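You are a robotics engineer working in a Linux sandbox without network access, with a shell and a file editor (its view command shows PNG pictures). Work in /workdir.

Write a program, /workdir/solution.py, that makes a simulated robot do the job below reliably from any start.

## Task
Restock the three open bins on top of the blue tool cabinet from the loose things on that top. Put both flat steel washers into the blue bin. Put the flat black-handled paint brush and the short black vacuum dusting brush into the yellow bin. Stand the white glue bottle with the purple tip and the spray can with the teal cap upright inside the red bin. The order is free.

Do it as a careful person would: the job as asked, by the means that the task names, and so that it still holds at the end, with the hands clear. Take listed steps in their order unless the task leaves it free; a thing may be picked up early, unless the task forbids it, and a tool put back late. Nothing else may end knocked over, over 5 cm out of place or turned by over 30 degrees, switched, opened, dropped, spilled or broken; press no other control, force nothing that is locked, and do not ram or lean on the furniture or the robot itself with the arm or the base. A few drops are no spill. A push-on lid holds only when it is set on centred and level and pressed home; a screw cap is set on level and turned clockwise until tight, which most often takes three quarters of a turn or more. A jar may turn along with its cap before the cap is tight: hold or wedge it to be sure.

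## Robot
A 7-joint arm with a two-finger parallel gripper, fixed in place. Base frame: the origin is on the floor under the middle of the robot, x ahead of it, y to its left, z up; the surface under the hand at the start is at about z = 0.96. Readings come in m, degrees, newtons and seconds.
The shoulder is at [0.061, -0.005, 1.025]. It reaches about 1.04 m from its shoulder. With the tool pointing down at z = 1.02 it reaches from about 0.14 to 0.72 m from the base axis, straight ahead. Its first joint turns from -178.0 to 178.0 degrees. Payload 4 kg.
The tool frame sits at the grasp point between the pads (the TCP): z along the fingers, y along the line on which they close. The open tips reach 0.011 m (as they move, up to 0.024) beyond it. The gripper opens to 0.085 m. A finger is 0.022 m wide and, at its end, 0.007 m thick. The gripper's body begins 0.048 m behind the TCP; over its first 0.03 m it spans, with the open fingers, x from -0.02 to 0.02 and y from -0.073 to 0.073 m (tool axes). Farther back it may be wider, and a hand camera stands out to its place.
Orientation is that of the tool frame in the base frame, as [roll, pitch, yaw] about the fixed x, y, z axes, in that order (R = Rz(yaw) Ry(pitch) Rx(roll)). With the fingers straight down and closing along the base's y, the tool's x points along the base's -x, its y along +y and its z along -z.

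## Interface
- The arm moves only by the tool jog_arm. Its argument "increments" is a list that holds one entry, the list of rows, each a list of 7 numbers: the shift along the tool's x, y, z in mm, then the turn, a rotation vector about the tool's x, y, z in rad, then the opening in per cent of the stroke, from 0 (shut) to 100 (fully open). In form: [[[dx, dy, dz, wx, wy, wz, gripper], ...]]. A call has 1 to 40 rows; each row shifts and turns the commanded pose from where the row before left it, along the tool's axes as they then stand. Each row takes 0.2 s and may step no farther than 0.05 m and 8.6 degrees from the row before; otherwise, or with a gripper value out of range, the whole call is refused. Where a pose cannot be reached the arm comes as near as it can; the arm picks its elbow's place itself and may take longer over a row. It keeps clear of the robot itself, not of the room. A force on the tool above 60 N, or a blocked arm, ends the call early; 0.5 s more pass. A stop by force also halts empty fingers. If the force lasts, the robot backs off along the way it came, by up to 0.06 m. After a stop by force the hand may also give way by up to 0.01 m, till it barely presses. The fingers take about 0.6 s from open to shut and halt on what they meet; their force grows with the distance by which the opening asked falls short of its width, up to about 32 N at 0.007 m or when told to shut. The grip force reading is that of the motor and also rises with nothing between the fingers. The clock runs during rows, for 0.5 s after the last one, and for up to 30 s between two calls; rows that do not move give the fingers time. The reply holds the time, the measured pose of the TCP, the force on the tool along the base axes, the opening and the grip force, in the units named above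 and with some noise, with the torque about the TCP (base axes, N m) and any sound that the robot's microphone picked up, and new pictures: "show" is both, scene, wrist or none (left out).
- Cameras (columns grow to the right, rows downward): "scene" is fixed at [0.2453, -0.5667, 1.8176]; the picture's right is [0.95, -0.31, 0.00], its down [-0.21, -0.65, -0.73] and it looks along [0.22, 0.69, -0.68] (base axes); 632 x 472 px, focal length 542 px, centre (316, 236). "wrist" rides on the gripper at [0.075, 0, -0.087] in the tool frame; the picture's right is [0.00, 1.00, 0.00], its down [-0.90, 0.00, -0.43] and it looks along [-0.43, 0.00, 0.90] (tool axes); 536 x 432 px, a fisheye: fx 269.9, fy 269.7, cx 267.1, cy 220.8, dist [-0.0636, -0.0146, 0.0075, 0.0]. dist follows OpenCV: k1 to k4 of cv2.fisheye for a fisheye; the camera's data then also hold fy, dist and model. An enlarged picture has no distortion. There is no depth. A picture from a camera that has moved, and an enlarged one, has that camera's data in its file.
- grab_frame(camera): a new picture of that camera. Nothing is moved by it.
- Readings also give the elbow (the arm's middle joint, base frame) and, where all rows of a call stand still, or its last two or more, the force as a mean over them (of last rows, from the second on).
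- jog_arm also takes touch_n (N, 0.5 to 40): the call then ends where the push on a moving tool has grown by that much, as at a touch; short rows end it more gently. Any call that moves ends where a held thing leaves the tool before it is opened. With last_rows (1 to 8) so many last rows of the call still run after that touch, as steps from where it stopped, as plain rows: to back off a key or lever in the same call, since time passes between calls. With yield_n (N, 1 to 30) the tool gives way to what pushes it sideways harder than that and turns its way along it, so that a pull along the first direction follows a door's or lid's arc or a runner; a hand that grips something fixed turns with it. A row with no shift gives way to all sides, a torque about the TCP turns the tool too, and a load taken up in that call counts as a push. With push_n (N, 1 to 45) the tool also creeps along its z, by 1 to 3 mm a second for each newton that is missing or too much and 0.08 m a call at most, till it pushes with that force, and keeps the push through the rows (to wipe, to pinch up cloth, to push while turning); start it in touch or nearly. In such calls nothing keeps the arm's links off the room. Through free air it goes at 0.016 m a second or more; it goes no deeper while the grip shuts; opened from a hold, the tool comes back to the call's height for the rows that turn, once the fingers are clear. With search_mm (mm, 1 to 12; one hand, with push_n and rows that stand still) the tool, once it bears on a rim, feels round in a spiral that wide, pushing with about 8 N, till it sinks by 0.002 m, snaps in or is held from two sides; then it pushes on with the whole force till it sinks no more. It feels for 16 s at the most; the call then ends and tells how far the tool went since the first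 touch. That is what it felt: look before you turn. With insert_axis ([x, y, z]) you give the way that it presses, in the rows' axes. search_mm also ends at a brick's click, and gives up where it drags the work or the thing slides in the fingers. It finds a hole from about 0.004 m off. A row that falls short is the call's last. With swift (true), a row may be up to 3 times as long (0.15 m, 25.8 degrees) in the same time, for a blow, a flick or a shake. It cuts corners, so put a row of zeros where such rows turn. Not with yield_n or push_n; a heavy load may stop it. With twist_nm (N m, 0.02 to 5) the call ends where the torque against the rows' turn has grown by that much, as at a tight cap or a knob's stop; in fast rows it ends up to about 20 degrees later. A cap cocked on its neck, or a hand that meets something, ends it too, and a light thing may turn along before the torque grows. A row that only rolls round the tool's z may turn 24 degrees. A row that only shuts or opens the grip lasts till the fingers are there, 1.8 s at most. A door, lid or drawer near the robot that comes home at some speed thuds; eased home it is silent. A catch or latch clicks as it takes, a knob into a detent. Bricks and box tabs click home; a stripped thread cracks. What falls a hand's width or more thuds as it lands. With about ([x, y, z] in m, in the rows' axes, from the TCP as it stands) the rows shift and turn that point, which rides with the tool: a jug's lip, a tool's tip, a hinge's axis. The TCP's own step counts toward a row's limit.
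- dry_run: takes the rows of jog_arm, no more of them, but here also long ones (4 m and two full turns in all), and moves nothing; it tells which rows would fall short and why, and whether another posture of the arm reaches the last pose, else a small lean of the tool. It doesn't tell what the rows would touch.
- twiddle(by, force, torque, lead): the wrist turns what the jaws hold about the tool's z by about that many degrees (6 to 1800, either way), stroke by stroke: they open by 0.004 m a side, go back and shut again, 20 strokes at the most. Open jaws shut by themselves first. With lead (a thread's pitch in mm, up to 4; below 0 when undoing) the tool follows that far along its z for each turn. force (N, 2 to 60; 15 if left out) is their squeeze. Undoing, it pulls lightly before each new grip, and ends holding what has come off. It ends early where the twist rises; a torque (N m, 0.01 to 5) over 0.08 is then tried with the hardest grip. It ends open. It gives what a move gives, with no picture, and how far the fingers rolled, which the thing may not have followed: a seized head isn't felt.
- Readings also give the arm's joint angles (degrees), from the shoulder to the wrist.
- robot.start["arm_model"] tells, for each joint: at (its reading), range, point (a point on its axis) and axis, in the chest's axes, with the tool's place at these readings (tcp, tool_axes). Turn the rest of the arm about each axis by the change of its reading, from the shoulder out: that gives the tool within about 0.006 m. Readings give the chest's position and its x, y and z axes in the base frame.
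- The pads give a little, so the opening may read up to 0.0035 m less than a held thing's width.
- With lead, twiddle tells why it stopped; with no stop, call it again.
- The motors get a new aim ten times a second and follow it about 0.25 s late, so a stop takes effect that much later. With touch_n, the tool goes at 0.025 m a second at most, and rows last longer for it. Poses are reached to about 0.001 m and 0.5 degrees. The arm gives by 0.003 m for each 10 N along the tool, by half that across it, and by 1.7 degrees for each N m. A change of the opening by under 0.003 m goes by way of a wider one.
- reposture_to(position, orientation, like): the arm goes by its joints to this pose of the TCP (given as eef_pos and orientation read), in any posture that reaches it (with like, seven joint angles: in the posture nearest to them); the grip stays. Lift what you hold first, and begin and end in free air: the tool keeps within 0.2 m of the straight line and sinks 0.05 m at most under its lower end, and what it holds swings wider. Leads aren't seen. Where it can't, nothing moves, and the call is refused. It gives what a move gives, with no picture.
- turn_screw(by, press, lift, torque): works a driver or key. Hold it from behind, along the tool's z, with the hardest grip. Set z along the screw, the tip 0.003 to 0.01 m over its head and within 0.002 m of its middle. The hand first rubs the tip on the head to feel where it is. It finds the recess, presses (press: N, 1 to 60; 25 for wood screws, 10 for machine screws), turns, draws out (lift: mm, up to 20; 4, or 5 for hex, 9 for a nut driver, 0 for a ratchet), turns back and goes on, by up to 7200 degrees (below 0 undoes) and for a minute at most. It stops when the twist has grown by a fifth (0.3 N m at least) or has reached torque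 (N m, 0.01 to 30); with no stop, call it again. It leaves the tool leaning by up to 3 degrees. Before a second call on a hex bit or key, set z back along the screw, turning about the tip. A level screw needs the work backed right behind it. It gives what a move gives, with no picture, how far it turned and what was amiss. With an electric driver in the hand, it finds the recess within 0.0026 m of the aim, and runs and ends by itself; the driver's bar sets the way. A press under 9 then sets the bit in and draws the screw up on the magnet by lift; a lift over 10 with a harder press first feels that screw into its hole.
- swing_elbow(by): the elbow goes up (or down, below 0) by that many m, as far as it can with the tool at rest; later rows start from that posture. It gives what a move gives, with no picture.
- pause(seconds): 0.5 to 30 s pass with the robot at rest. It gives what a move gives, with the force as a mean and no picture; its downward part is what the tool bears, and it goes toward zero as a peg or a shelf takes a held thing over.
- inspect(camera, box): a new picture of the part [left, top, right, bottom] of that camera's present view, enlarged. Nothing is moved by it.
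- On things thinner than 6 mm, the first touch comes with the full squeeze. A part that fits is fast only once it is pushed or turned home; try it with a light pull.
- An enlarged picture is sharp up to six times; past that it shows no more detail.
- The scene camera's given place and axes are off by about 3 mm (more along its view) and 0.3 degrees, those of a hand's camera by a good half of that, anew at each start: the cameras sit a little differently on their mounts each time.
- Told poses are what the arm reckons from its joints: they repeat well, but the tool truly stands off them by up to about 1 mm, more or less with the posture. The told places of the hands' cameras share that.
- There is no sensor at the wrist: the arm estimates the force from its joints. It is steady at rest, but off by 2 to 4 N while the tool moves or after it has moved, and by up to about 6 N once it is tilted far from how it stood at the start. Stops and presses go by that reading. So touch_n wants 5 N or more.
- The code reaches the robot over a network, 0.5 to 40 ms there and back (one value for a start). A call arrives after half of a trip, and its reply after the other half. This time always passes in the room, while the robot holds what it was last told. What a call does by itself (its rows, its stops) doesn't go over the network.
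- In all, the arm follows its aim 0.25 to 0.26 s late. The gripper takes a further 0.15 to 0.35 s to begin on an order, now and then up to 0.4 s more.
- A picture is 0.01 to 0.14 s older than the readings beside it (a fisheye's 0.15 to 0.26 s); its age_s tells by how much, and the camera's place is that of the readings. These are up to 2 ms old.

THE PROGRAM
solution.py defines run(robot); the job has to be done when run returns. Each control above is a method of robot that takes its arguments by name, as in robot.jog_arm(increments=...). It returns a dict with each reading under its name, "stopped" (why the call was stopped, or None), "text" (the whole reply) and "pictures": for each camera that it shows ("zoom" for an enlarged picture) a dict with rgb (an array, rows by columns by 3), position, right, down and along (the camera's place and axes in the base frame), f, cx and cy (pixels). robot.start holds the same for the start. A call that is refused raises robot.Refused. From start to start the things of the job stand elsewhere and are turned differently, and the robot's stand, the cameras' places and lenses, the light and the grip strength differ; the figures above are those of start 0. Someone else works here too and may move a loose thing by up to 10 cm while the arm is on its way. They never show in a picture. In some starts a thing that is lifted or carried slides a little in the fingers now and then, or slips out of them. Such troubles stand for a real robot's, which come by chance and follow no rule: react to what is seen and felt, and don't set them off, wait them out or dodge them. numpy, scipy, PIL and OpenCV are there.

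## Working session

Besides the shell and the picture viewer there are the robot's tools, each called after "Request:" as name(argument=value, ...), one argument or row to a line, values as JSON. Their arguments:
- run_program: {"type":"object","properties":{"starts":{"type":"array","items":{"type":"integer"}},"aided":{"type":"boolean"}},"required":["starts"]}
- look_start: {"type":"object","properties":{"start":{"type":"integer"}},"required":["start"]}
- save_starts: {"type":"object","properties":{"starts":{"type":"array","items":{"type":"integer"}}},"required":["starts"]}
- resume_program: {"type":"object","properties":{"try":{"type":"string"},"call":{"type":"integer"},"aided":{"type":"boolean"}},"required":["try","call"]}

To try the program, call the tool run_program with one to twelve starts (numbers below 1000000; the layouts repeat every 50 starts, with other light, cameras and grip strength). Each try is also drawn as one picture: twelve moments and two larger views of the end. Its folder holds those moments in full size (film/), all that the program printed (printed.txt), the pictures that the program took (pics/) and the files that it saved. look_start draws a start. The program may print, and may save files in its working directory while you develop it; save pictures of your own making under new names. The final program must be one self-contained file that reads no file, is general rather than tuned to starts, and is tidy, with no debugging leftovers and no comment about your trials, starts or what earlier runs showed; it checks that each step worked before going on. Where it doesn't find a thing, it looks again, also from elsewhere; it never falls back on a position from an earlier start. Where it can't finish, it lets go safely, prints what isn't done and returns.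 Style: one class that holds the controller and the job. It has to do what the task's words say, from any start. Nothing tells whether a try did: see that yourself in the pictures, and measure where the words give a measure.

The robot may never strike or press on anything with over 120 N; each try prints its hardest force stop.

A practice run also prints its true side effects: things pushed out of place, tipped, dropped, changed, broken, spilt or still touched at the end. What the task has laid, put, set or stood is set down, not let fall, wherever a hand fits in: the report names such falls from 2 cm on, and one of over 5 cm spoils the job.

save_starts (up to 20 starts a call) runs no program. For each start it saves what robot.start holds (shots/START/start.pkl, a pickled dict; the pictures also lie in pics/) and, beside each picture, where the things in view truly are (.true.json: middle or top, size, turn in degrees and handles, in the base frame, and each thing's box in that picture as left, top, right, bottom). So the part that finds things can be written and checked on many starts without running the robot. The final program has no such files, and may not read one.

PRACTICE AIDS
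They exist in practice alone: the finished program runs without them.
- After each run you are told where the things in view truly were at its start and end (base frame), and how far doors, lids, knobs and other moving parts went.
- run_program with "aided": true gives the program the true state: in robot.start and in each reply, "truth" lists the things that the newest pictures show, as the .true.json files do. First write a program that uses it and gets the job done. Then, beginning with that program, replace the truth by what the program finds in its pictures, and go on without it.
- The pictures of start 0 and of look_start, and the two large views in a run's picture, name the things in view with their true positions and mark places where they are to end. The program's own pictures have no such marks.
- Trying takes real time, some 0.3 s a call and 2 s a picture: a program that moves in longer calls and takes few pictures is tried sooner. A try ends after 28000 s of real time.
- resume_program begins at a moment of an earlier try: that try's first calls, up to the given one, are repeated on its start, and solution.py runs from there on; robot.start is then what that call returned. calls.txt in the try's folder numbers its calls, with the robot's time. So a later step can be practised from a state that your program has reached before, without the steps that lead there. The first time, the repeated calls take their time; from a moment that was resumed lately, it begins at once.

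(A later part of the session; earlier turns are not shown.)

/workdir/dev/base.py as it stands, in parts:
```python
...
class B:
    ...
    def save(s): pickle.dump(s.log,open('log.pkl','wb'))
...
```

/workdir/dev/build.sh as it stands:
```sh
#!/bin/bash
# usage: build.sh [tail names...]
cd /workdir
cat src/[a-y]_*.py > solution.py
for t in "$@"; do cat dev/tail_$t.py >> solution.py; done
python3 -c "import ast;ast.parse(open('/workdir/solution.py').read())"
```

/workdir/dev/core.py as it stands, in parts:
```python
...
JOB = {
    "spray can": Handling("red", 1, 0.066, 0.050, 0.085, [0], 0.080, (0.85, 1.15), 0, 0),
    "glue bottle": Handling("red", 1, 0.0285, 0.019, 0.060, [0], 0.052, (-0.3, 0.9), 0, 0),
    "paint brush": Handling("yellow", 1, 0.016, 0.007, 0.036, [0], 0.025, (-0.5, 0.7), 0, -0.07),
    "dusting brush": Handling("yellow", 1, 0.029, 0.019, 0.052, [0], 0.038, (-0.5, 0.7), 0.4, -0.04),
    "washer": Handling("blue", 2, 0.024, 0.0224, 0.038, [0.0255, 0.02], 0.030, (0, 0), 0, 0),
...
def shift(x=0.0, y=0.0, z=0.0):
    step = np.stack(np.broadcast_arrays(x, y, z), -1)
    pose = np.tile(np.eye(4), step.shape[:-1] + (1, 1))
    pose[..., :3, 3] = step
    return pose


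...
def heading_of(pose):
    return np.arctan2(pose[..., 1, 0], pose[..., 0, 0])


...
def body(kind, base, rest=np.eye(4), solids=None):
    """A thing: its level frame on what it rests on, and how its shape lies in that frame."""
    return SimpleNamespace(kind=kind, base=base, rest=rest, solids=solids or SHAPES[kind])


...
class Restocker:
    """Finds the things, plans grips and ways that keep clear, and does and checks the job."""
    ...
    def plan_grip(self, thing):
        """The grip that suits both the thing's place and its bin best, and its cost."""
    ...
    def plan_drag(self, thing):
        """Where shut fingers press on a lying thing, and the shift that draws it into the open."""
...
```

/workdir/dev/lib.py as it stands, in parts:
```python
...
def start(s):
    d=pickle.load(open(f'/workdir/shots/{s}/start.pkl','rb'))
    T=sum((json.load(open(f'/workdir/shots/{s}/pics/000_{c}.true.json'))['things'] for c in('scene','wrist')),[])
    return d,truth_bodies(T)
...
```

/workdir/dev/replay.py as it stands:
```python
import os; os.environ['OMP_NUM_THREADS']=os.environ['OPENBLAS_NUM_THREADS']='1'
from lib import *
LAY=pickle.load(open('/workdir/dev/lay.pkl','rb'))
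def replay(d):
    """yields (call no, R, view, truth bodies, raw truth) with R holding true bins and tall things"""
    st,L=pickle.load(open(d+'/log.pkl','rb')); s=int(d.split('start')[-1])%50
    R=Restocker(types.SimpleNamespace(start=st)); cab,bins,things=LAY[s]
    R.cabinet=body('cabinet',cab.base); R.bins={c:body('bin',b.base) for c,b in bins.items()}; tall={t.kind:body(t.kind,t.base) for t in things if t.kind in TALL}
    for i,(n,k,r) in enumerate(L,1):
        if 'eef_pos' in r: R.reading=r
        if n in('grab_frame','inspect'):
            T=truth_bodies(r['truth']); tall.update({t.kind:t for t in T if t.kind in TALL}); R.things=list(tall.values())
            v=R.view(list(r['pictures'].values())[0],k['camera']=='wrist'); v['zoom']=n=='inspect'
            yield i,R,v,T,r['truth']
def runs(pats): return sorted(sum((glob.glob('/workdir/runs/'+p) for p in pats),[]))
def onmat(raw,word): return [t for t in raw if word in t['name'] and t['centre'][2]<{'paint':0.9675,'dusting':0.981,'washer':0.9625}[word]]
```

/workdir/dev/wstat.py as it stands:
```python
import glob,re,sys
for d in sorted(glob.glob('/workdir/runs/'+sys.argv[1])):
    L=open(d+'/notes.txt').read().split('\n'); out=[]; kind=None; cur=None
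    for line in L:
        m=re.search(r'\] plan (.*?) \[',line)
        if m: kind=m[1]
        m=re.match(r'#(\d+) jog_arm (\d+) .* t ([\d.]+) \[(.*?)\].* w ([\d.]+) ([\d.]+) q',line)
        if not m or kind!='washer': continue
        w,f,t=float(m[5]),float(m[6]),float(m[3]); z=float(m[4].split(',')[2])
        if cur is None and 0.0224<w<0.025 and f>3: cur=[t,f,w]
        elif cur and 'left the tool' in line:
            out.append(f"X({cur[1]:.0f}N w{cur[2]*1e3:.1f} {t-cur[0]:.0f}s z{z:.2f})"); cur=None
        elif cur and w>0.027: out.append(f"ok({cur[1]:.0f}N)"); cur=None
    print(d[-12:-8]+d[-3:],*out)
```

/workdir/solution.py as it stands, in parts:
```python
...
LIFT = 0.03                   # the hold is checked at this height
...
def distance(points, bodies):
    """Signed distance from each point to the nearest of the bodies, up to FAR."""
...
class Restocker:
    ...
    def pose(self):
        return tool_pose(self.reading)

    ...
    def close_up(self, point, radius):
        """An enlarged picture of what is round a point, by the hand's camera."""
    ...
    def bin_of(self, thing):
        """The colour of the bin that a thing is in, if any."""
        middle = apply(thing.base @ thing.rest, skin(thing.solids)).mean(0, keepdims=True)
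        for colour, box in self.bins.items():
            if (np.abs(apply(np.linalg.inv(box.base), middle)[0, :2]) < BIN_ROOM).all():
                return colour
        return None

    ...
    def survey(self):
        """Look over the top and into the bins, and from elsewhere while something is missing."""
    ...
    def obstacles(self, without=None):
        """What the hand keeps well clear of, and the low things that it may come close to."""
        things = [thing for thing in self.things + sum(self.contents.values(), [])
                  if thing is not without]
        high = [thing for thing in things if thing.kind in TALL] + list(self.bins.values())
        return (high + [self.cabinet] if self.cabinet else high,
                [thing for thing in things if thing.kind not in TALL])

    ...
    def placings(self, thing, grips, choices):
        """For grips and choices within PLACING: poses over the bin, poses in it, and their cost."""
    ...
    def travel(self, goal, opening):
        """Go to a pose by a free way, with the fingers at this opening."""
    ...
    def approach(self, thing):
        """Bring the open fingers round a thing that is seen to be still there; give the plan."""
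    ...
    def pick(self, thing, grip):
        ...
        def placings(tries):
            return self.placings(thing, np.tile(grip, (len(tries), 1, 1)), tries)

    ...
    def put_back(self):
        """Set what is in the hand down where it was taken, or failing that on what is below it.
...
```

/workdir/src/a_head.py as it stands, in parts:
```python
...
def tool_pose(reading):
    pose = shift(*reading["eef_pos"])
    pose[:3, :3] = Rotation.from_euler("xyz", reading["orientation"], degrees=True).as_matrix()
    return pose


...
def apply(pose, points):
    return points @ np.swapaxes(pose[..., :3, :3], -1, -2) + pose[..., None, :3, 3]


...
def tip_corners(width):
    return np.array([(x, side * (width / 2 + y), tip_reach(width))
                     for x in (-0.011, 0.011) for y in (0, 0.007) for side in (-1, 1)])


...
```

```bash
cd /workdir; python3 dev/wstat.py '03[1-7]_*' 2>&1 | grep X | cut -c1-220 | head -50; echo; grep -h -B2 -A1 "left the tool" runs/03[1237]_*/notes.txt | grep -E "jog_arm|TROUBLE" | cut -c1-230 | head -70
```

```text
031_173 ok(6N) X(9N w23.4 6s z1.13) ok(9N)
032_181 ok(7N) X(4N w23.7 2s z1.01) ok(9N)
032_185 X(8N w24.1 6s z1.16) ok(3N) ok(6N)
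033_187 X(6N w24.0 7s z1.13) ok(4N) ok(4N)
033_192 X(4N w23.2 5s z1.12) ok(5N) ok(6N)
033_193 X(7N w24.0 5s z1.13) ok(6N) ok(8N)
033_198 ok(6N) X(5N w24.1 5s z1.16) X(4N w23.3 5s z1.16) ok(6N)
034_176 ok(7N) X(5N w23.3 22s z1.11) ok(5N) X(6N w23.3 2s z1.01) ok(7N) X(7N w23.3 8s z1.04) ok(7N) X(8N w23.5 5s z1.04) ok(5N) X(7N w23.5 12s z1.01) ok(7N) X(7N w23.5 16s z1.04)
034_187 ok(4N) ok(5N) ok(7N) X(5N w23.2 4s z1.13) ok(9N) X(5N w23.2 10s z1.06) ok(4N) ok(5N) ok(6N) ok(6N) ok(5N) X(4N w24.0 20s z1.13)
034_193 X(5N w23.5 7s z1.13) ok(6N) X(5N w23.5 8s z1.13) ok(7N) ok(8N) X(7N w24.0 6s z1.13) X(7N w23.2 13s z1.09) X(4N w23.2 25s z1.14) X(7N w24.0 8s z1.08) X(8N w24.0 3s z1.01) ok(8N) X(4N w23.2 12s z1.13)
034_198 ok(5N) ok(5N) X(5N w24.1 27s z1.07) ok(5N) X(4N w23.3 5s z1.10) X(4N w23.3 14s z1.19) X(4N w23.3 9s z1.12) X(4N w23.3 20s z1.01) X(4N w23.7 17s z1.19) ok(5N)
036_184 ok(17N) X(16N w24.0 1s z0.99) X(19N w23.5 11s z1.14)
037_204 X(17N w23.2 2s z1.01) X(17N w24.0 9s z1.09) ok(17N)
037_205 X(16N w24.1 1s z0.99) ok(18N) ok(15N)
037_208 X(9N w23.7 5s z1.13) X(7N w23.1 5s z1.16) ok(8N) X(6N w23.1 10s z1.08)
037_210 X(9N w23.5 8s z1.14) X(9N w23.3 5s z1.12) X(10N w24.0 9s z1.08)

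#175 jog_arm 24  t 281.1 [0.6353, 0.0631, 1.1318] [176.4, -7.6, 31.3] F [-1.6, 2.4, -1.0] w 0.022 0.2 q [3, 33, -7, 47, 4, 92, 23] stopped in row 17: the held thing left the tool; the commanded pose is now the measured one ['heard
    [39] TROUBLE the washer slipped out of the fingers
#174 jog_arm 3  t 295.9 [0.4456, 0.025, 0.9837] [180.0, -0.1, 35.9] F [-0.5, -0.3, 6.1] w 0.0244 2.1 q [14, 14, 13, 102, -4, 64, 36]  
#175 jog_arm 3  t 298.0 [0.4453, 0.0243, 0.9843] [-180.0, -0.3, 35.9] F [-0.5, 0.2, 5.0] w 0.0237 4.4 q [14, 14, 13, 102, -4, 64, 37]  
#176 jog_arm 8  t 300.4 [0.4451, 0.024, 1.0143] [-180.0, -0.3, 35.9] F [-0.4, -0.6, -0.7] w 0.0207 0.0 q [14, 12, 13, 99, -3, 69, 36] stopped in row 8: the held thing left the tool; the commanded pose is now the measured one 
    [42] TROUBLE the washer slipped out of the fingers
#193 jog_arm 24  t 276.6 [0.5987, -0.0021, 1.1588] [-172.0, -15.5, -32.6] F [-1.0, -1.2, -1.9] w 0.0211 0.1 q [10, 18, 14, 66, -4, 78, -28] stopped in row 15: the held thing left the tool; the commanded pose is now the measured on
    [47] TROUBLE the washer slipped out of the fingers
#149 jog_arm 20  t 242.9 [0.6333, 0.034, 1.1339] [179.2, -2.5, 66.9] F [0.6, -0.6, -0.8] w 0.0208 0.0 q [6, 39, 12, 35, -10, 105, 67] stopped in row 20: the held thing left the tool; the commanded pose is now the measured one ['he
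    [47] TROUBLE the washer slipped out of the fingers
#46 jog_arm 20  t 62.5 [0.5164, -0.2403, 1.249] [179.8, -47.8, -10.4] F [1.3, 4.8, 0.2] w 0.0 26.8 q [31, -7, 64, 91, -16, 49, 31] stopped in row 10: the held thing left the tool; the commanded pose is now the measured one ['heard
    [22] TROUBLE the spray can slipped out of the fingers
#316 jog_arm 14 {'touch_n': 8} t 537.5 [0.5163, -0.1856, 0.9995] [180.0, -9.9, -119.0] F [1.4, -0.4, 0.3] w 0.0851 0.1 q [1, 30, 28, 79, -4, 75, -94]  
#317 jog_arm 3  t 539.4 [0.5162, -0.1855, 0.9999] [-179.8, -9.9, -119.4] F [1.1, 0.1, 2.3] w 0.0661 32.4 q [1, 30, 28, 79, -4, 75, -94]  
#318 jog_arm 40  t 544.0 [0.508, -0.203, 1.0703] [-179.9, 30.8, -123.9] F [0.1, 0.6, -1.1] w 0.0 25.4 q [-30, 26, 22, 77, -39, 88, -69] stopped in row 21: the held thing left the tool; the commanded pose is now the measured one 
#319 jog_arm 3  t 545.9 [0.5078, -0.2027, 1.0704] [-179.8, 30.8, -123.8] F [0.6, 1.6, -1.3] w 0.0851 0.0 q [-30, 26, 22, 77, -39, 88, -69]  
#103 jog_arm 14  t 161.2 [0.7107, 0.2219, 1.1413] [-157.8, -31.1, -1.8] F [1.3, 0.5, -0.2] w 0.018 19.7 q [18, 28, 10, 64, -25, 56, 2]  
#104 jog_arm 27 {'touch_n': 8} t 167.1 [0.7343, 0.2244, 1.0216] [-161.8, -19.3, -0.1] F [0.1, 0.5, -0.2] w 0.0 14.4 q [18, 42, 12, 56, -25, 63, 1] stopped in row 27: the held thing left the tool; the commanded pose is now the meas
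    [39] TROUBLE the paint brush slipped out of the fingers
#205 jog_arm 15  t 293.3 [0.6138, -0.016, 1.1216] [179.2, -6.0, 22.9] F [1.2, -0.2, -0.7] w 0.0208 0.0 q [8, 30, 22, 53, -14, 92, 32] stopped in row 12: the held thing left the tool; the commanded pose is now the measured one ['he
    [78] TROUBLE the washer slipped out of the fingers
#150 jog_arm 19  t 242.6 [0.5007, -0.0903, 1.1308] [179.8, -0.7, -6.2] F [-0.4, -0.2, -1.5] w 0.0205 0.1 q [-12, 18, -1, 69, 0, 92, 5] stopped in row 8: the held thing left the tool; the commanded pose is now the measured one ['he
    [47] TROUBLE the washer slipped out of the fingers
#146 jog_arm 10 {'touch_n': 6} t 237.4 [0.4875, 0.0505, 0.9824] [-180.0, 0.0, -35.1] F [1.2, 0.6, 0.3] w 0.038 0.3 q [-2, 21, -12, 94, 5, 66, -46] stopped in row 9: the force on the tool changed by as much as was asked; the comman
#147 jog_arm 3  t 238.5 [0.4875, 0.0506, 0.9824] [-180.0, 0.0, -35.1] F [1.1, 0.4, 2.7] w 0.038 0.7 q [-2, 21, -12, 94, 5, 66, -46]  
#148 jog_arm 3  t 241.0 [0.4879, 0.0506, 0.9835] [-180.0, 0.0, -35.1] F [0.7, 0.4, -0.2] w 0.0255 0.0 q [-2, 21, -12, 94, 5, 66, -46] stopped in row 3: the held thing left the tool; the commanded pose is now the measured one 
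#149 jog_arm 3  t 242.1 [0.4879, 0.0506, 0.9837] [-180.0, 0.0, -35.1] F [0.6, 0.0, -0.5] w 0.0236 5.1 q [-2, 21, -12, 94, 5, 66, -46]  
#187 jog_arm 18  t 321.1 [0.4677, 0.0615, 1.1613] [-179.9, -1.2, -13.3] F [0.1, 1.4, -2.3] w 0.0211 0.1 q [2, 13, -9, 70, 2, 96, -24] stopped in row 9: the held thing left the tool; the commanded pose is now the measured one ['hea
    [62] TROUBLE the washer slipped out of the fingers
#231 jog_arm 19  t 359.4 [0.5086, 0.0491, 1.1586] [178.7, -12.8, 13.9] F [-1.1, -0.5, -2.6] w 0.0211 0.0 q [5, 9, -1, 77, 0, 81, 8] stopped in row 10: the held thing left the tool; the commanded pose is now the measured one ['hear
    [67] TROUBLE the washer slipped out of the fingers
#160 jog_arm 3  t 267.2 [0.5512, -0.0845, 0.9836] [179.9, 0.0, 77.8] F [-0.4, 1.1, 7.1] w 0.0256 0.3 q [-11, 29, -2, 80, 1, 71, 87]  
#161 jog_arm 3  t 268.8 [0.551, -0.0844, 0.9838] [179.9, 0.0, 77.8] F [-0.3, 2.3, 7.7] w 0.0232 17.3 q [-11, 28, -2, 80, 1, 71, 87]  
#162 jog_arm 8  t 271.3 [0.551, -0.0849, 1.0137] [179.9, 0.0, 77.8] F [0.8, 0.4, 1.5] w 0.0228 0.0 q [-11, 27, -2, 77, 1, 76, 87] stopped in row 8: the held thing left the tool; the commanded pose is now the measured one 
    [51] TROUBLE the washer slipped out of the fingers
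#206 jog_arm 17  t 316.1 [0.724, 0.0284, 1.1341] [173.7, -20.7, 40.7] F [-0.3, 1.7, 1.9] w 0.024 17.3 q [-2, 37, -2, 42, -8, 81, 41]  
#207 jog_arm 27 {'touch_n': 8} t 318.8 [0.7286, 0.0329, 1.0886] [176.8, -16.6, 39.9] F [2.1, 1.8, 2.6] w 0.02 0.0 q [-2, 42, -2, 40, -7, 83, 40] stopped in row 11: the held thing left the tool; the commanded pose is now the measur
    [57] TROUBLE the washer slipped out of the fingers
#143 jog_arm 3  t 231.3 [0.5192, -0.031, 0.9839] [180.0, 0.0, 56.0] F [-0.9, 2.0, 5.4] w 0.0255 0.2 q [-11, 24, -11, 88, 5, 68, 56]  
#144 jog_arm 3  t 233.3 [0.5201, -0.0318, 0.9846] [-179.9, -0.1, 56.1] F [0.6, 0.6, 5.7] w 0.0241 15.7 q [-12, 24, -11, 88, 5, 68, 56]  
#145 jog_arm 8  t 234.6 [0.5199, -0.0322, 0.9937] [179.9, -0.1, 56.1] F [0.2, -0.2, 1.6] w 0.018 0.1 q [-12, 24, -11, 87, 5, 70, 56] stopped in row 4: the held thing left the tool; the commanded pose is now the measured one 
    [43] TROUBLE the washer slipped out of the fingers
#99 jog_arm 20  t 156.3 [0.6156, 0.1669, 1.1588] [-168.7, -21.5, -31.8] F [0.1, 0.5, 0.2] w 0.0 19.6 q [20, 21, -3, 65, 12, 72, -54] stopped in row 12: the held thing left the tool; the commanded pose is now the measured one ['hea
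    [34] TROUBLE the paint brush slipped out of the fingers
#198 jog_arm 21  t 308.6 [0.5901, -0.1459, 1.1256] [171.8, -18.5, 22.0] F [1.4, -0.7, -0.3] w 0.0195 0.0 q [-22, 18, -5, 73, -4, 69, 39] stopped in row 9: the held thing left the tool; the commanded pose is now the measured one ['
    [64] TROUBLE the washer slipped out of the fingers
#251 jog_arm 21  t 369.4 [0.4897, 0.2452, 1.1618] [-179.6, -1.9, 2.0] F [0.0, -0.1, -1.5] w 0.0201 0.1 q [24, 26, -12, 53, 6, 100, -32] stopped in row 9: the held thing left the tool; the commanded pose is now the measured one ['h
    [74] TROUBLE the washer slipped out of the fingers
#341 jog_arm 16  t 507.9 [0.6951, 0.005, 1.135] [-170.5, -4.4, -75.3] F [-1.3, 0.3, 0.5] w 0.0231 6.8 q [4, 42, 9, 29, -5, 99, -74]  
#342 jog_arm 27 {'touch_n': 8} t 510.9 [0.7058, 0.0016, 1.0844] [-173.6, -3.7, -75.2] F [0.2, 1.7, -0.6] w 0.0201 0.0 q [3, 46, 9, 31, -5, 96, -73] stopped in row 12: the held thing left the tool; the commanded pose is now the mea
    [99] TROUBLE the washer slipped out of the fingers
#146 jog_arm 22  t 236.0 [0.73, 0.0303, 1.1358] [163.6, -6.6, 75.4] F [-1.4, 1.6, 1.0] w 0.0199 0.1 q [3, 41, 4, 33, -4, 89, 73] stopped in row 22: the held thing left the tool; the commanded pose is now the measured one ['heard: 
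    [43] TROUBLE the washer slipped out of the fingers
#199 jog_arm 15  t 292.5 [0.5558, 0.042, 1.1183] [179.6, -3.5, -19.1] F [-2.1, 0.8, -2.2] w 0.0187 0.0 q [20, 24, 24, 64, -8, 90, -18] stopped in row 11: the held thing left the tool; the commanded pose is now the measured one ['h
    [53] TROUBLE the washer slipped out of the fingers
#243 jog_arm 15  t 332.4 [0.6705, 0.0525, 1.1361] [179.9, -13.6, 36.4] F [-1.2, 2.1, 0.1] w 0.024 11.2 q [12, 36, 30, 42, -27, 94, 43]  
#244 jog_arm 27 {'touch_n': 8} t 335.4 [0.6707, 0.0471, 1.0828] [-177.3, -9.8, 35.8] F [-1.6, 2.5, -1.9] w 0.0204 0.0 q [11, 40, 28, 46, -27, 93, 44] stopped in row 13: the held thing left the tool; the commanded pose is now the m
    [58] TROUBLE the washer slipped out of the fingers
```

```bash
cd /workdir; cat dev/lib.py | head -30; cat dev/tgap.py | head -40; cat dev/tail_gap.py; nproc
```

```text
import sys,glob,json,pickle,time,types,numpy as np,cv2
src=''.join(open(f).read() for f in sorted(glob.glob('/workdir/src/[a-y]_*.py')))
open('/workdir/dev/core.py','w').write(src)
sys.path.insert(0,'/workdir/dev')
from core import *
NAMES={'black dusting brush attachment':'dusting brush','black-handled paint brush':'paint brush','contact cleaner can':'spray can','glue bottle':'glue bottle','parts bin':'bin','washer':'washer'}
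def truth_bodies(things):
    out=[]
    for t in things:
        k=NAMES.get(t['name'])
        if not k: continue
        c=t.get('centre',t.get('top')); yaw=np.radians(t['yaw'])
        if k=='dusting brush': b=body(k,ground(c[0],c[1],yaw+np.radians(87))@shift(0,0.0145),lying(0.018,-1.9))
        else: b=body(k,ground(c[0],c[1],yaw+np.pi/2))
        if not any(o.kind==k and np.linalg.norm(o.base[:2,3]-b.base[:2,3])<0.005 for o in out): out.append(b)
    return out
def start(s):
    d=pickle.load(open(f'/workdir/shots/{s}/start.pkl','rb'))
    T=sum((json.load(open(f'/workdir/shots/{s}/pics/000_{c}.true.json'))['things'] for c in('scene','wrist')),[])
    return d,truth_bodies(T)
def err(b,T):
    if b is None: return 'NONE'
    c=[t for t in T if t.kind==b.kind]
    if not c: return '?'
    t=min(c,key=lambda t:np.linalg.norm(t.base[:2,3]-b.base[:2,3])); d=1000*(b.base[:2,3]-t.base[:2,3])
    return f"({d[0]:.0f},{d[1]:.0f}"+(f",{np.degrees(wrap(heading_of(b.base)-heading_of(t.base))):.0f}" if b.kind in('bin','paint brush','dusting brush') else '')+')'
from replay import *
import time
def one(s):
    d,T=start(s); R=Restocker(types.SimpleNamespace(start=d)); cab,bins,things=LAY[s]; rng=np.random.default_rng(s)
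    R.cabinet=body('cabinet',cab.base); R.bins={c:body('bin',b.base) for c,b in bins.items()}
    hi,lo=R.obstacles(); bl=R.bins['blue'].base
    for _ in range(3000):
        p=bl[:2,3]+(rng.uniform(-0.12,0.0),rng.choice([-1,1])*rng.uniform(0.088,0.13)); th=body('washer',ground(*p,0))
        if distance(apply(th.base,skin(th.solids)),hi).min()>0 and not R.bin_of(th): break
    R.things=[th]; out=[f"{(p-bl[:2,3]).round(2)}"]
    for _ in range(2):
        g,_,c=R.plan_grip(th); out.append(f"g{c:.0f}")
        if c<8: break
        t0=time.process_time(); t,m,c=R.plan_drag(th); dt=time.process_time()-t0
        way=shift(*np.linspace([0,0],m[:2,3],100,axis=-1))@t
        out.append(f"d{c:.0f} {m[:2,3].round(2)} room{1000*R.room(way,0,hi).min():.0f} {dt:.0f}s")
        if c>30: break
        th.base=m@th.base
    return ' '.join(out)
if __name__=='__main__':
    from multiprocessing import Pool
    print('\n'.join(Pool(2).map(one,range(16))))


class Dev(Logged):
    def run(s):
        s.survey(); rng=np.random.default_rng(int(s.robot.start['pictures']['scene']['rgb'].sum()))
        try:
            for k in ('spray can','glue bottle','paint brush','dusting brush'): s.stow([t for t in s.things if t.kind==k][0])
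            for side in (1,-1):
                th=[t for t in s.things if t.kind=='washer'][0]
                grip,_=s.approach(th); s.pick(th,grip)
                p=s.bins['blue'].base[:2,3]+(rng.uniform(-0.09,-0.06),side*rng.uniform(0.095,0.12))
                s.travel(ground(*p,0,0.1)@turn(y=-0.2)@turn(z=np.pi/2)@DOWN,s.opening); s.held=None; s.set_fingers(0.03)
                s.slide(shift(-0.03,0,0.08)@s.aim)
        except RuntimeError as e: print('preamble',e)
        Logged.run(s)
2
```

```bash
cd /workdir; cat > dev/tinbin.py <<'E'
from replay import *
import core,time
def one(s):
    d,T=start(s); R=Restocker(types.SimpleNamespace(start=d)); cab,bins,things=LAY[s]; rng=np.random.default_rng(s)
    R.cabinet=body('cabinet',cab.base); R.bins={c:body('bin',b.base) for c,b in bins.items()}
    bl=R.bins['blue'].base; rd=R.bins['red'].base
    p=rng.uniform((-0.097,-0.055),(0.097,0.055)); th=body('washer',bl@shift(*p,0.004))
    R.things=[th,body('spray can',rd@shift(0.05,0,0.004)),body('glue bottle',rd@shift(-0.05,0,0.004))]
    out=[f"{s} bin{bl[0,3]:.2f}/{np.degrees(heading_of(bl)):.0f} {p.round(3)} x={th.base[0,3]:.2f}"]
    for pr in ((0,0),(0,0.25),(0,0.45)):
        core.JOB['washer']=core.JOB['washer']._replace(pitch=pr)
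        g,_,c=R.plan_grip(th); out.append(f"g{c:.0f}/{np.arccos(-g[2,2].clip(-1,1)):.2f}")
    core.JOB['washer']=core.JOB['washer']._replace(pitch=(0,0))
    t,m,c=R.plan_drag(th); out.append(f"d{c:.0f} {m[:2,3].round(2)}")
    return ' '.join(out)
if __name__=='__main__':
    from multiprocessing import Pool
    print('\n'.join(Pool(2).map(one,range(30))))
E
time python3 dev/tinbin.py
```

```text
0 bin0.66/0 [ 0.027 -0.025] x=0.68 g98/0.00 g2/0.25 g0/0.38 d9 [-0.08  0.02]
1 bin0.76/0 [0.002 0.05 ] x=0.76 g672/0.00 g258/0.25 g126/0.45 d305 [-0.19 -0.01]
2 bin0.66/0 [-0.046 -0.022] x=0.61 g1/0.00 g2/0.02 g2/0.26 d2 [ 0.01 -0.  ]
3 bin0.76/0 [-0.08  -0.029] x=0.68 g135/0.00 g118/0.24 g118/0.24 d274 [-0.2  0.1]
4 bin0.71/0 [0.086 0.001] x=0.79 g1172/0.00 g269/0.25 g5/0.45 d220 [-0.16  0.  ]
5 bin0.71/0 [0.059 0.034] x=0.77 g845/0.00 g190/0.25 g9/0.45 d205 [-0.11  0.  ]
6 bin0.71/0 [ 0.007 -0.017] x=0.71 g237/0.00 g9/0.25 g1/0.32 d249 [-0.2 -0. ]
7 bin0.71/0 [0.024 0.044] x=0.73 g372/0.00 g119/0.25 g16/0.45 d56 [-0.08 -0.04]
8 bin0.76/0 [-0.034  0.054] x=0.72 g367/0.00 g189/0.25 g106/0.45 d254 [-0.17  0.  ]
9 bin0.66/0 [ 0.072 -0.023] x=0.73 g519/0.00 g71/0.25 g3/0.45 d7 [-0.1   0.02]
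10 bin0.71/0 [ 0.088 -0.032] x=0.80 g1293/0.00 g348/0.25 g124/0.45 d101 [-0.15  0.02]
11 bin0.71/0 [-0.072 -0.   ] x=0.63 g4/0.00 g2/0.02 g4/0.21 d225 [-0.18 -0.02]
12 bin0.71/0 [-0.048  0.049] x=0.66 g93/0.00 g11/0.25 g4/0.45 d304 [-0.17 -0.03]
13 bin0.70/177 [0.071 0.039] x=0.63 g169/0.00 g139/0.18 g135/0.23 d376 [-0.18 -0.2 ]
14 bin0.66/0 [ 0.064 -0.015] x=0.72 g383/0.00 g15/0.25 g1/0.33 d7 [-0.09  0.01]
15 bin0.74/94 [0.037 0.035] x=0.70 g198/0.00 g25/0.17 g26/0.17 d253 [-0.18  0.11]
16 bin0.66/0 [ 0.013 -0.008] x=0.67 g74/0.00 g1/0.21 g1/0.18 d4 [-0.05  0.01]
17 bin0.71/0 [ 0.067 -0.037] x=0.77 g940/0.00 g233/0.25 g52/0.45 d313 [-0.18  0.02]
18 bin0.71/0 [-0.02   0.024] x=0.69 g110/0.00 g2/0.25 g1/0.37 d267 [-0.18  0.  ]
19 bin0.66/0 [-0.015  0.047] x=0.64 g32/0.00 g2/0.23 g2/0.28 d5 [-0.02 -0.02]
20 bin0.71/0 [-0.043 -0.004] x=0.66 g58/0.00 g2/0.17 g1/0.20 d9 [-0.03  0.  ]
21 bin0.64/-5 [0.055 0.012] x=0.70 g166/0.00 g2/0.25 g1/0.29 d4 [-0.07  0.02]
22 bin0.66/-2 [-0.026 -0.033] x=0.63 g41/0.00 g1/0.24 g1/0.34 d8 [0.01 0.01]
23 bin0.76/0 [0.038 0.016] x=0.79 g1194/0.00 g269/0.25 g11/0.45 d312 [-0.2  -0.03]
24 bin0.71/0 [-0.033 -0.01 ] x=0.67 g75/0.00 g1/0.23 g1/0.26 d10 [-0.04  0.01]
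25 bin0.76/0 [-0.066 -0.055] x=0.69 g314/0.00 g175/0.25 g157/0.31 d279 [-0.2  -0.18]
26 bin0.66/0 [-0.002 -0.029] x=0.66 g27/0.00 g2/0.25 g1/0.38 d2 [-0.03  0.  ]
27 bin0.76/0 [ 0.038 -0.02 ] x=0.80 g1134/0.00 g295/0.25 g18/0.45 d294 [-0.2  -0.02]
28 bin0.58/-176 [0.068 0.042] x=0.52 g176/0.00 g149/0.16 g21/0.45 d22 [0.02 0.03]
29 bin0.71/0 [-0.087  0.001] x=0.62 g6/0.00 g6/0.01 g6/0.03 d262 [-0.18 -0.02]
real	2m56.952s
user	5m13.856s
sys	0m14.296s
```

```bash
cd /workdir; cp solution.py dev/final_v1.py; cat > dev/tail_lean.py <<'E'


class Dev(Logged):
    def run(s):
        s.survey(); out={}
        for i in range(9):
            p=[0.25,0.45,0.65][i%3]
            JOB['washer']=JOB['washer']._replace(pitch=(p,p))
            ws=[t for t in s.things if t.kind=='washer' and not s.bin_of(t)]
            if not ws: s.survey(); ws=[t for t in s.things if t.kind=='washer']
            hi=s.obstacles()[0]
            th=max(ws,key=lambda t:distance(t.base[None,:3,3]+(0,0,0.05),hi)[0]); st='a'; f=w=0
            try:
                grip,ch=s.approach(th); st='p'; s.pick(th,grip); f=s.reading['finger_force']; w=s.reading['gripper_width']
                if i<3: s.close_up((s.pose@s.held.base)[:3,3],0.03)
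                (gate,),_,_=s.placings(th,grip[None],ch[None])
                gate=shift(-0.13)@gate
                st='c'; s.travel(gate,s.opening); s.travel(shift(z=LIFT)@s.held.origin,s.opening)
                st='ok'; s.put_back(); s.things.append(th)
            except RuntimeError as e:
                st+='!'+str(e)[4:20]
                if s.held: s.put_back()
                s.survey()
            out.setdefault(p,[]).append(f'{st}/{f:.0f}/{1000*w:.1f}')
        for k,v in out.items(): print(k,*v)
E
dev/build.sh log lean
```

```text
(no output)
```

Request:
run_program(
  starts=[216,226,233,212],
  aided=true,
)

```text
start 216: the program ran to its end; ended at 527 s after 393 calls; force stops 0; side effects: none; picture: runs/039_start216/film.png
truly, at the start (base frame, m): washer middle [0.39, 0.111, 0.961], turned -123.0 degrees; parts bin middle [0.657, 0.08, 1.022], turned -90.0 degrees; washer middle [0.383, 0.238, 0.961], turned -70.0 degrees; black-handled paint brush middle [0.471, 0.17, 0.966], turned 173.0 degrees; parts bin middle [0.657, 0.3, 1.022], turned -90.0 degrees; black dusting brush attachment middle [0.458, 0.302, 0.979], turned -87.0 degrees; glue bottle middle [0.425, -0.034, 1.047], turned 12.0 degrees; contact cleaner can middle [0.396, -0.194, 1.041], turned -21.0 degrees; lid middle [0.396, -0.194, 1.113], turned -21.0 degrees; parts bin middle [0.627, -0.138, 1.022], turned 84.0 degrees
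truly, at the end (base frame, m): washer middle [0.416, 0.052, 0.961], turned -101.0 degrees; parts bin middle [0.657, 0.08, 1.022], turned -90.0 degrees; washer middle [0.382, 0.242, 0.961], turned -69.0 degrees; black-handled paint brush middle [0.471, 0.17, 0.966], turned 173.0 degrees; parts bin middle [0.657, 0.3, 1.022], turned -90.0 degrees; black dusting brush attachment middle [0.458, 0.302, 0.979], turned -87.0 degrees; glue bottle middle [0.425, -0.034, 1.047], turned 12.0 degrees; contact cleaner can middle [0.396, -0.194, 1.041], turned -21.0 degrees; toothbrush middle [0.655, 0.258, 0.972], turned 0.0 degrees; torch middle [0.63, 0.615, 1.053], turned -5.0 degrees
truly, parts that move: top tool cabinet drawer slides from 0 (shut) to 375 (open) mm: 0 at the start, 0 to 0 on the way, 0 at the end; second tool cabinet drawer slides from 0 (shut) to 375 (open) mm: 0 at the start, 0 to 0 on the way, 0 at the end; third tool cabinet drawer slides from 0 (shut) to 375 (open) mm: 0 at the start, 0 to 0 on the way, 0 at the end
0.25 p!grip on the wash/0/0.0 ok/4/23.2 ok/8/23.2
0.45 p!washer slipped o/0/0.0 p!grip on the wash/0/0.0 ok/7/23.2
0.65 p!grip on the wash/0/0.0 p!grip on the wash/0/0.0 p!grip on the wash/0/0.0

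start 226: the program ran to its end; ended at 449 s after 394 calls; force stops 0; side effects: none; picture: runs/039_start226/film.png
truly, at the start (base frame, m): washer middle [0.372, 0.091, 0.961], turned -12.0 degrees; parts bin middle [0.657, 0.08, 1.022], turned -90.0 degrees; washer middle [0.46, 0.029, 0.961], turned 47.0 degrees; black-handled paint brush middle [0.531, 0.2, 0.966], turned -90.0 degrees; parts bin middle [0.657, 0.3, 1.022], turned -90.0 degrees; black dusting brush attachment middle [0.458, 0.302, 0.979], turned -87.0 degrees; glue bottle middle [0.467, -0.079, 1.047], turned 62.0 degrees; parts bin top [0.657, -0.14, 0.964], turned -90.0 degrees; contact cleaner can middle [0.381, -0.21, 1.041], turned 108.0 degrees; lid middle [0.381, -0.21, 1.113], turned 108.0 degrees; parts bin middle [0.657, -0.14, 1.022], turned -90.0 degrees; top tool cabinet drawer middle [0.458, 0.08, 0.841], slid to 0.0 (shut 0.0, open 0.375)
truly, at the end (base frame, m): washer middle [0.372, 0.091, 0.961], turned -12.0 degrees; parts bin middle [0.657, 0.08, 1.022], turned -90.0 degrees; washer middle [0.439, 0.114, 0.961], turned 39.0 degrees; black-handled paint brush middle [0.531, 0.2, 0.966], turned -90.0 degrees; parts bin middle [0.657, 0.3, 1.022], turned -90.0 degrees; black dusting brush attachment middle [0.458, 0.302, 0.979], turned -87.0 degrees; glue bottle middle [0.467, -0.079, 1.047], turned 62.0 degrees; contact cleaner can middle [0.381, -0.21, 1.041], turned 108.0 degrees; toothbrush middle [0.655, 0.258, 0.972], turned 0.0 degrees; torch middle [0.63, 0.615, 1.053], turned -5.0 degrees
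truly, parts that move: top tool cabinet drawer slides from 0 (shut) to 375 (open) mm: 0 at the start, 0 to 0 on the way, 0 at the end; second tool cabinet drawer slides from 0 (shut) to 375 (open) mm: 0 at the start, 0 to 0 on the way, 0 at the end; third tool cabinet drawer slides from 0 (shut) to 375 (open) mm: 0 at the start, 0 to 0 on the way, 0 at the end
0.25 ok/6/23.1 p!washer slipped o/0/0.0 p!washer slipped o/0/0.0
0.45 p!washer slipped o/0/0.0 ok/3/23.1 p!washer slipped o/0/0.0
0.65 p!grip on the wash/0/0.0 p!washer slipped o/0/0.0 p!washer slipped o/0/0.0

start 233: the program ran to its end; ended at 442 s after 327 calls; force stops 0; side effects: none; picture: runs/039_start233/film.png
truly, at the start (base frame, m): washer middle [0.369, -0.149, 0.961], turned 164.0 degrees; parts bin middle [0.657, -0.02, 1.022], turned -90.0 degrees; washer middle [0.375, 0.076, 0.961], turned 71.0 degrees; black-handled paint brush middle [0.466, 0.07, 0.966], turned -6.0 degrees; parts bin middle [0.657, 0.2, 1.022], turned -90.0 degrees; black dusting brush attachment middle [0.458, 0.202, 0.979], turned -87.0 degrees; glue bottle middle [0.374, -0.081, 1.047], turned -114.0 degrees; parts bin top [0.657, -0.24, 0.964], turned -90.0 degrees; contact cleaner can middle [0.447, -0.296, 1.041], turned 72.0 degrees; lid middle [0.447, -0.296, 1.113], turned 72.0 degrees
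truly, at the end (base frame, m): washer middle [0.369, -0.149, 0.961], turned 164.0 degrees; parts bin middle [0.657, -0.02, 1.022], turned -90.0 degrees; washer middle [0.398, -0.006, 0.961], turned 83.0 degrees; black-handled paint brush middle [0.466, 0.07, 0.966], turned -6.0 degrees; parts bin middle [0.657, 0.2, 1.022], turned -90.0 degrees; black dusting brush attachment middle [0.458, 0.202, 0.979], turned -87.0 degrees; glue bottle middle [0.374, -0.081, 1.047], turned -114.0 degrees; contact cleaner can middle [0.447, -0.296, 1.041], turned 72.0 degrees; top tool cabinet drawer middle [0.458, -0.02, 0.841], slid to 0.0 (shut 0.0, open 0.375); toothbrush middle [0.655, 0.158, 0.972], turned 0.0 degrees; lid middle [0.447, -0.296, 1.113], turned 72.0 degrees; second tool cabinet drawer middle [0.458, -0.02, 0.694], slid to 0.0 (shut 0.0, open 0.375); parts bin middle [0.657, -0.24, 1.022], turned -90.0 degrees
truly, parts that move: top tool cabinet drawer slides from 0 (shut) to 375 (open) mm: 0 at the start, 0 to 0 on the way, 0 at the end; second tool cabinet drawer slides from 0 (shut) to 375 (open) mm: 0 at the start, 0 to 0 on the way, 0 at the end; third tool cabinet drawer slides from 0 (shut) to 375 (open) mm: 0 at the start, 0 to 0 on the way, 0 at the end
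0.25 p!washer slipped o/0/0.0 p!washer slipped o/0/0.0 p!washer slipped o/0/0.0
0.45 ok/6/23.1 ok/6/23.1 p!grip on the wash/0/0.0
0.65 ok/6/23.1 ok/7/23.1 ok/6/23.1

start 212: the program ran to its end; ended at 586 s after 434 calls; force stops 0; side effects: washer was let fall 3 cm into its place; picture: runs/039_start212/film.png
truly, at the start (base frame, m): washer middle [0.54, -0.038, 0.961], turned -173.0 degrees; parts bin middle [0.707, 0.08, 1.022], turned -90.0 degrees; washer middle [0.435, 0.167, 0.961], turned 160.0 degrees; black-handled paint brush middle [0.535, 0.145, 0.966], turned 174.0 degrees; parts bin middle [0.707, 0.3, 1.022], turned -90.0 degrees; black dusting brush attachment middle [0.508, 0.302, 0.979], turned -87.0 degrees; glue bottle middle [0.438, -0.061, 1.047], turned -87.0 degrees; contact cleaner can middle [0.463, -0.205, 1.041], turned 87.0 degrees
truly, at the end (base frame, m): washer middle [0.439, 0.204, 0.961], turned 9.0 degrees; parts bin middle [0.707, 0.08, 1.022], turned -90.0 degrees; washer middle [0.44, 0.179, 0.961], turned 158.0 degrees; black-handled paint brush middle [0.478, 0.216, 0.966], turned 173.0 degrees; parts bin middle [0.707, 0.3, 1.022], turned -90.0 degrees; black dusting brush attachment middle [0.508, 0.303, 0.979], turned -89.0 degrees; glue bottle middle [0.435, -0.074, 1.047], turned -89.0 degrees; contact cleaner can middle [0.463, -0.205, 1.041], turned 87.0 degrees; toothbrush middle [0.705, 0.258, 0.972], turned 0.0 degrees; torch middle [0.68, 0.614, 1.053], turned -5.0 degrees; top tool cabinet drawer middle [0.508, 0.08, 0.841], slid to 0.0 (shut 0.0, open 0.375)
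truly, parts that move: top tool cabinet drawer slides from 0 (shut) to 375 (open) mm: 0 at the start, 0 to 0 on the way, 0 at the end
0.25 ok/3/23.0 c!washer slipped o/3/23.0 p!grip on the wash/0/0.0
0.45 p!washer slipped o/0/0.0 p!grip on the wash/0/0.0 p!washer slipped o/0/0.0
0.65 ok/4/23.8 p!washer slipped o/0/0.0 p!grip on the wash/0/0.0
```

```bash
cd /workdir; cat > dev/lean.py <<'E'
from replay import *
for d in runs([sys.argv[1]]):
    st,L=pickle.load(open(d+'/log.pkl','rb')); T=None; print(d[-12:])
    for i,(n,k,r) in enumerate(L):
        if r.get('truth'):
            w=[t['centre'] for t in r['truth'] if t['name']=='washer']
            if w: T=np.array(w)
        if n=='jog_arm' and abs(k['increments'][0][0][6]-100*0.0255/0.085)<0.01:
            p0=L[i-1][2]; P=tool_pose(p0); r2=L[i+1][2]; r3=L[i+2][2]; P2=tool_pose(r2)
            t=T[np.linalg.norm(T[:,:2]-P[:2,3],axis=1).argmin()]
            c=apply(P2,tip_corners(0.024)); lo=c[np.argsort(c[:,2])[:4]].mean(0)
            ex=P2[:2,0]/np.linalg.norm(P2[:2,0]); ey=P2[:2,1]
            print(f"#{i+1} pitch {np.arccos(-P2[2,2]):.2f} roll {P2[2,1]:.3f} d {1000*(t-lo)[:2]@ex:.1f} y {1000*(t-lo)[:2]@ey:.1f} z {1000*(lo[2]-t[2]+0.001):.1f} Fz {p0['force'][2]} {r['force'][2]} {r2['force'][2]} w {r['gripper_width']} {r2['gripper_width']} f {r2['finger_force']} -> {r3['gripper_width']} {r3['finger_force']} {(r3['stopped'] or '')[:17]}")
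E
python3 dev/lean.py '039_*'; python3 dev/lean.py '037_*20[0-3]'
```

```text
039_start212
#44 pitch 0.25 roll 0.002 d 1.8 y 0.9 z -0.0 Fz 2.2 3.3 3.0 w 0.0256 0.023 f 3.0 -> 0.023 3.3 
#75 pitch 0.45 roll -0.000 d -0.4 y -0.6 z -0.1 Fz 2.4 4.4 5.8 w 0.0263 0.0238 f 3.9 -> 0.0216 0.0 
#118 pitch 0.66 roll -0.001 d -2.0 y -1.2 z -0.1 Fz 0.8 1.5 2.3 w 0.0259 0.0238 f 4.3 -> 0.0238 3.9 
#140 pitch 0.25 roll -0.000 d 5.2 y -1.3 z 0.0 Fz 2.6 6.4 5.8 w 0.0263 0.023 f 3.1 -> 0.023 2.7 
#199 pitch 0.45 roll -0.003 d -0.6 y 0.9 z 2.1 Fz 2.1 1.2 -1.3 w 0.0259 0.0212 f 0.1 -> 0.0385 0.0 
#243 pitch 0.65 roll -0.001 d -1.5 y -0.3 z -2.1 Fz 0.9 3.1 3.3 w 0.0256 0.0238 f 3.5 -> 0.0216 0.0 
#315 pitch 0.25 roll -0.007 d 6.5 y 0.0 z 2.2 Fz 3.4 5.5 5.5 w 0.0259 0.0223 f 0.9 -> 0.0382 0.1 
#359 pitch 0.45 roll -0.000 d 3.8 y -0.2 z 0.0 Fz 3.6 5.3 6.5 w 0.0263 0.0227 f 2.4 -> 0.0212 0.1 
#403 pitch 0.65 roll 0.001 d 4.2 y -0.4 z 0.1 Fz 3.0 4.3 3.8 w 0.0259 0.022 f 2.4 -> 0.0374 0.0 
039_start216
#71 pitch 0.25 roll -0.002 d 6.7 y -1.1 z 2.7 Fz 4.0 6.2 0.6 w 0.026 0.022 f 0.1 -> 0.038 0.0 
#117 pitch 0.45 roll 0.002 d 4.8 y 0.3 z 0.2 Fz 3.7 5.2 5.6 w 0.0239 0.0228 f 4.0 -> 0.0207 0.1 
#162 pitch 0.65 roll -0.001 d 4.0 y 0.7 z 0.2 Fz 3.7 6.4 6.2 w 0.0239 0.022 f 0.5 -> 0.038 0.0 
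#207 pitch 0.25 roll -0.000 d 6.7 y -0.4 z 0.3 Fz 3.3 5.2 4.6 w 0.0256 0.0232 f 4.1 -> 0.0232 4.1 
#228 pitch 0.45 roll -0.002 d 5.7 y -0.1 z 0.2 Fz 3.1 7.4 6.2 w 0.0243 0.0224 f 2.5 -> 0.0376 0.1 
#273 pitch 0.65 roll -0.001 d 2.9 y -1.4 z 0.3 Fz 2.9 5.7 3.6 w 0.026 0.0217 f 0.5 -> 0.0376 0.1 
#318 pitch 0.24 roll 0.002 d 3.3 y -1.2 z 0.3 Fz 3.1 5.1 4.6 w 0.026 0.0232 f 7.4 -> 0.0232 7.8 
#339 pitch 0.46 roll -0.000 d 1.2 y 0.1 z 0.4 Fz 2.8 4.5 5.3 w 0.0256 0.0232 f 7.2 -> 0.0232 7.0 
#360 pitch 0.64 roll -0.000 d 3.1 y 1.4 z 0.2 Fz 2.0 4.6 6.2 w 0.0256 0.0224 f 1.6 -> 0.0384 0.0 
039_start226
#46 pitch 0.25 roll 0.000 d 3.8 y -2.6 z -0.1 Fz 0.8 3.0 4.1 w 0.026 0.0231 f 5.2 -> 0.0231 5.5 
#83 pitch 0.45 roll 0.002 d 2.9 y -1.1 z 0.1 Fz 3.0 5.7 6.3 w 0.0255 0.0229 f 4.5 -> 0.0209 0.0 stopped in row 3:
#126 pitch 0.65 roll -0.001 d 2.2 y -0.5 z 0.3 Fz 3.1 4.0 5.6 w 0.026 0.0224 f 3.4 -> 0.0376 0.1 
#170 pitch 0.24 roll 0.002 d 4.6 y -1.1 z 0.2 Fz 3.1 5.9 6.3 w 0.026 0.0231 f 4.6 -> 0.0211 0.0 stopped in row 4:
#213 pitch 0.45 roll -0.000 d 3.6 y -0.4 z 0.1 Fz 1.8 3.3 5.1 w 0.0255 0.0231 f 4.4 -> 0.0231 3.4 
#234 pitch 0.66 roll 0.001 d 1.3 y 0.3 z 0.1 Fz 0.0 1.9 4.3 w 0.026 0.0229 f 3.5 -> 0.0209 0.0 stopped in row 3:
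#277 pitch 0.25 roll 0.000 d 4.0 y -0.4 z -0.1 Fz 1.9 4.9 3.6 w 0.0264 0.0235 f 4.6 -> 0.0211 0.0 stopped in row 4:
#320 pitch 0.45 roll -0.003 d 3.0 y -1.0 z 0.1 Fz 2.3 5.6 5.2 w 0.026 0.0231 f 2.7 -> 0.0216 0.2 stopped in row 3:
#363 pitch 0.65 roll 0.000 d 2.1 y -1.2 z 0.1 Fz 0.5 3.5 5.5 w 0.0249 0.0231 f 4.5 -> 0.0209 0.1 stopped in row 4:
039_start233
#59 pitch 0.25 roll -0.002 d 4.6 y -1.2 z 0.0 Fz 2.7 6.2 5.6 w 0.0255 0.0231 f 3.5 -> 0.0213 0.0 stopped in row 3:
#102 pitch 0.46 roll -0.002 d 1.1 y -0.4 z 0.1 Fz 2.4 5.1 4.4 w 0.026 0.0231 f 5.4 -> 0.0231 6.0 
#124 pitch 0.65 roll -0.000 d 1.6 y -1.5 z 0.3 Fz 2.9 4.9 5.7 w 0.0255 0.0231 f 6.5 -> 0.0231 5.8 
#146 pitch 0.25 roll 0.000 d 5.5 y -1.0 z -0.1 Fz 3.1 6.8 6.0 w 0.0281 0.0229 f 3.3 -> 0.0216 0.0 stopped in row 3:
#189 pitch 0.45 roll 0.002 d 1.3 y -1.5 z 0.1 Fz 2.8 6.2 5.3 w 0.0255 0.0231 f 5.9 -> 0.0231 5.9 
#210 pitch 0.65 roll 0.001 d 2.3 y -1.4 z 0.3 Fz 2.2 5.4 5.4 w 0.0252 0.0231 f 6.9 -> 0.0231 7.2 
#231 pitch 0.25 roll -0.000 d 3.8 y -1.2 z 0.1 Fz 4.1 5.9 6.8 w 0.0247 0.0237 f 7.0 -> 0.0208 0.1 stopped in row 4:
#274 pitch 0.45 roll -0.002 d 3.6 y -0.7 z 0.6 Fz 1.3 4.7 0.4 w 0.026 0.0221 f 1.0 -> 0.0385 0.1 
#319 pitch 0.65 roll -0.000 d 1.2 y -0.6 z 0.1 Fz 1.7 4.3 4.5 w 0.026 0.0231 f 5.5 -> 0.0231 5.5 
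037_start200
#142 pitch 0.00 roll 0.000 d 10.4 y -0.2 z 0.3 Fz 1.8 3.8 3.0 w 0.0235 0.0235 f 11.1 -> 0.0235 11.5 
#166 pitch 0.00 roll 0.000 d -10.0 y 0.5 z 0.1 Fz 0.8 3.8 3.6 w 0.0265 0.0239 f 12.0 -> 0.0239 12.0 
037_start201
#144 pitch 0.01 roll 0.000 d -11.9 y 1.1 z 0.2 Fz 2.2 3.8 4.0 w 0.0261 0.0238 f 6.0 -> 0.0238 6.4 
#168 pitch 0.00 roll -0.000 d 12.7 y 0.7 z 0.0 Fz 2.3 3.5 3.8 w 0.0261 0.0231 f 8.1 -> 0.0231 8.5 
037_start202
#156 pitch 0.00 roll -0.000 d 11.5 y 1.0 z -0.1 Fz 1.4 3.8 4.3 w 0.0255 0.0235 f 13.3 -> 0.0235 13.6 
#184 pitch 0.00 roll -0.002 d -0.2 y -15.7 z -0.6 Fz 2.2 4.5 4.3 w 0.0249 0.0235 f 16.4 -> 0.0235 16.4 
037_start203
#149 pitch 0.00 roll 0.002 d -9.7 y 1.0 z 0.2 Fz 4.6 5.5 5.4 w 0.0256 0.0237 f 15.4 -> 0.0237 15.4 
#173 pitch 0.01 roll 0.002 d 10.4 y -0.6 z 0.5 Fz 4.3 8.1 7.2 w 0.0256 0.0241 f 19.5 -> 0.0241 19.2 
```

```bash
cd /workdir; python3 - <<'E'
import pickle,glob,numpy as np
from PIL import Image
ims=[]
for d in sorted(glob.glob('runs/039_*')):
    st,L=pickle.load(open(d+'/log.pkl','rb')); w=None
    for n,k,r in L:
        if 'gripper_width' in r: w=r['gripper_width']
        if n=='inspect' and w and w<0.025: ims.append(Image.fromarray(r['pictures']['zoom']['rgb']).resize((480,480)))
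W=Image.new('RGB',(480*len(ims),480))
for i,m in enumerate(ims): W.paste(m.point(lambda v:int(255*(v/255)**0.6)),(480*i,0))
W.thumbnail((2000,480)); W.save('dev/v.png'); print(len(ims))
E
```

```text
5
```

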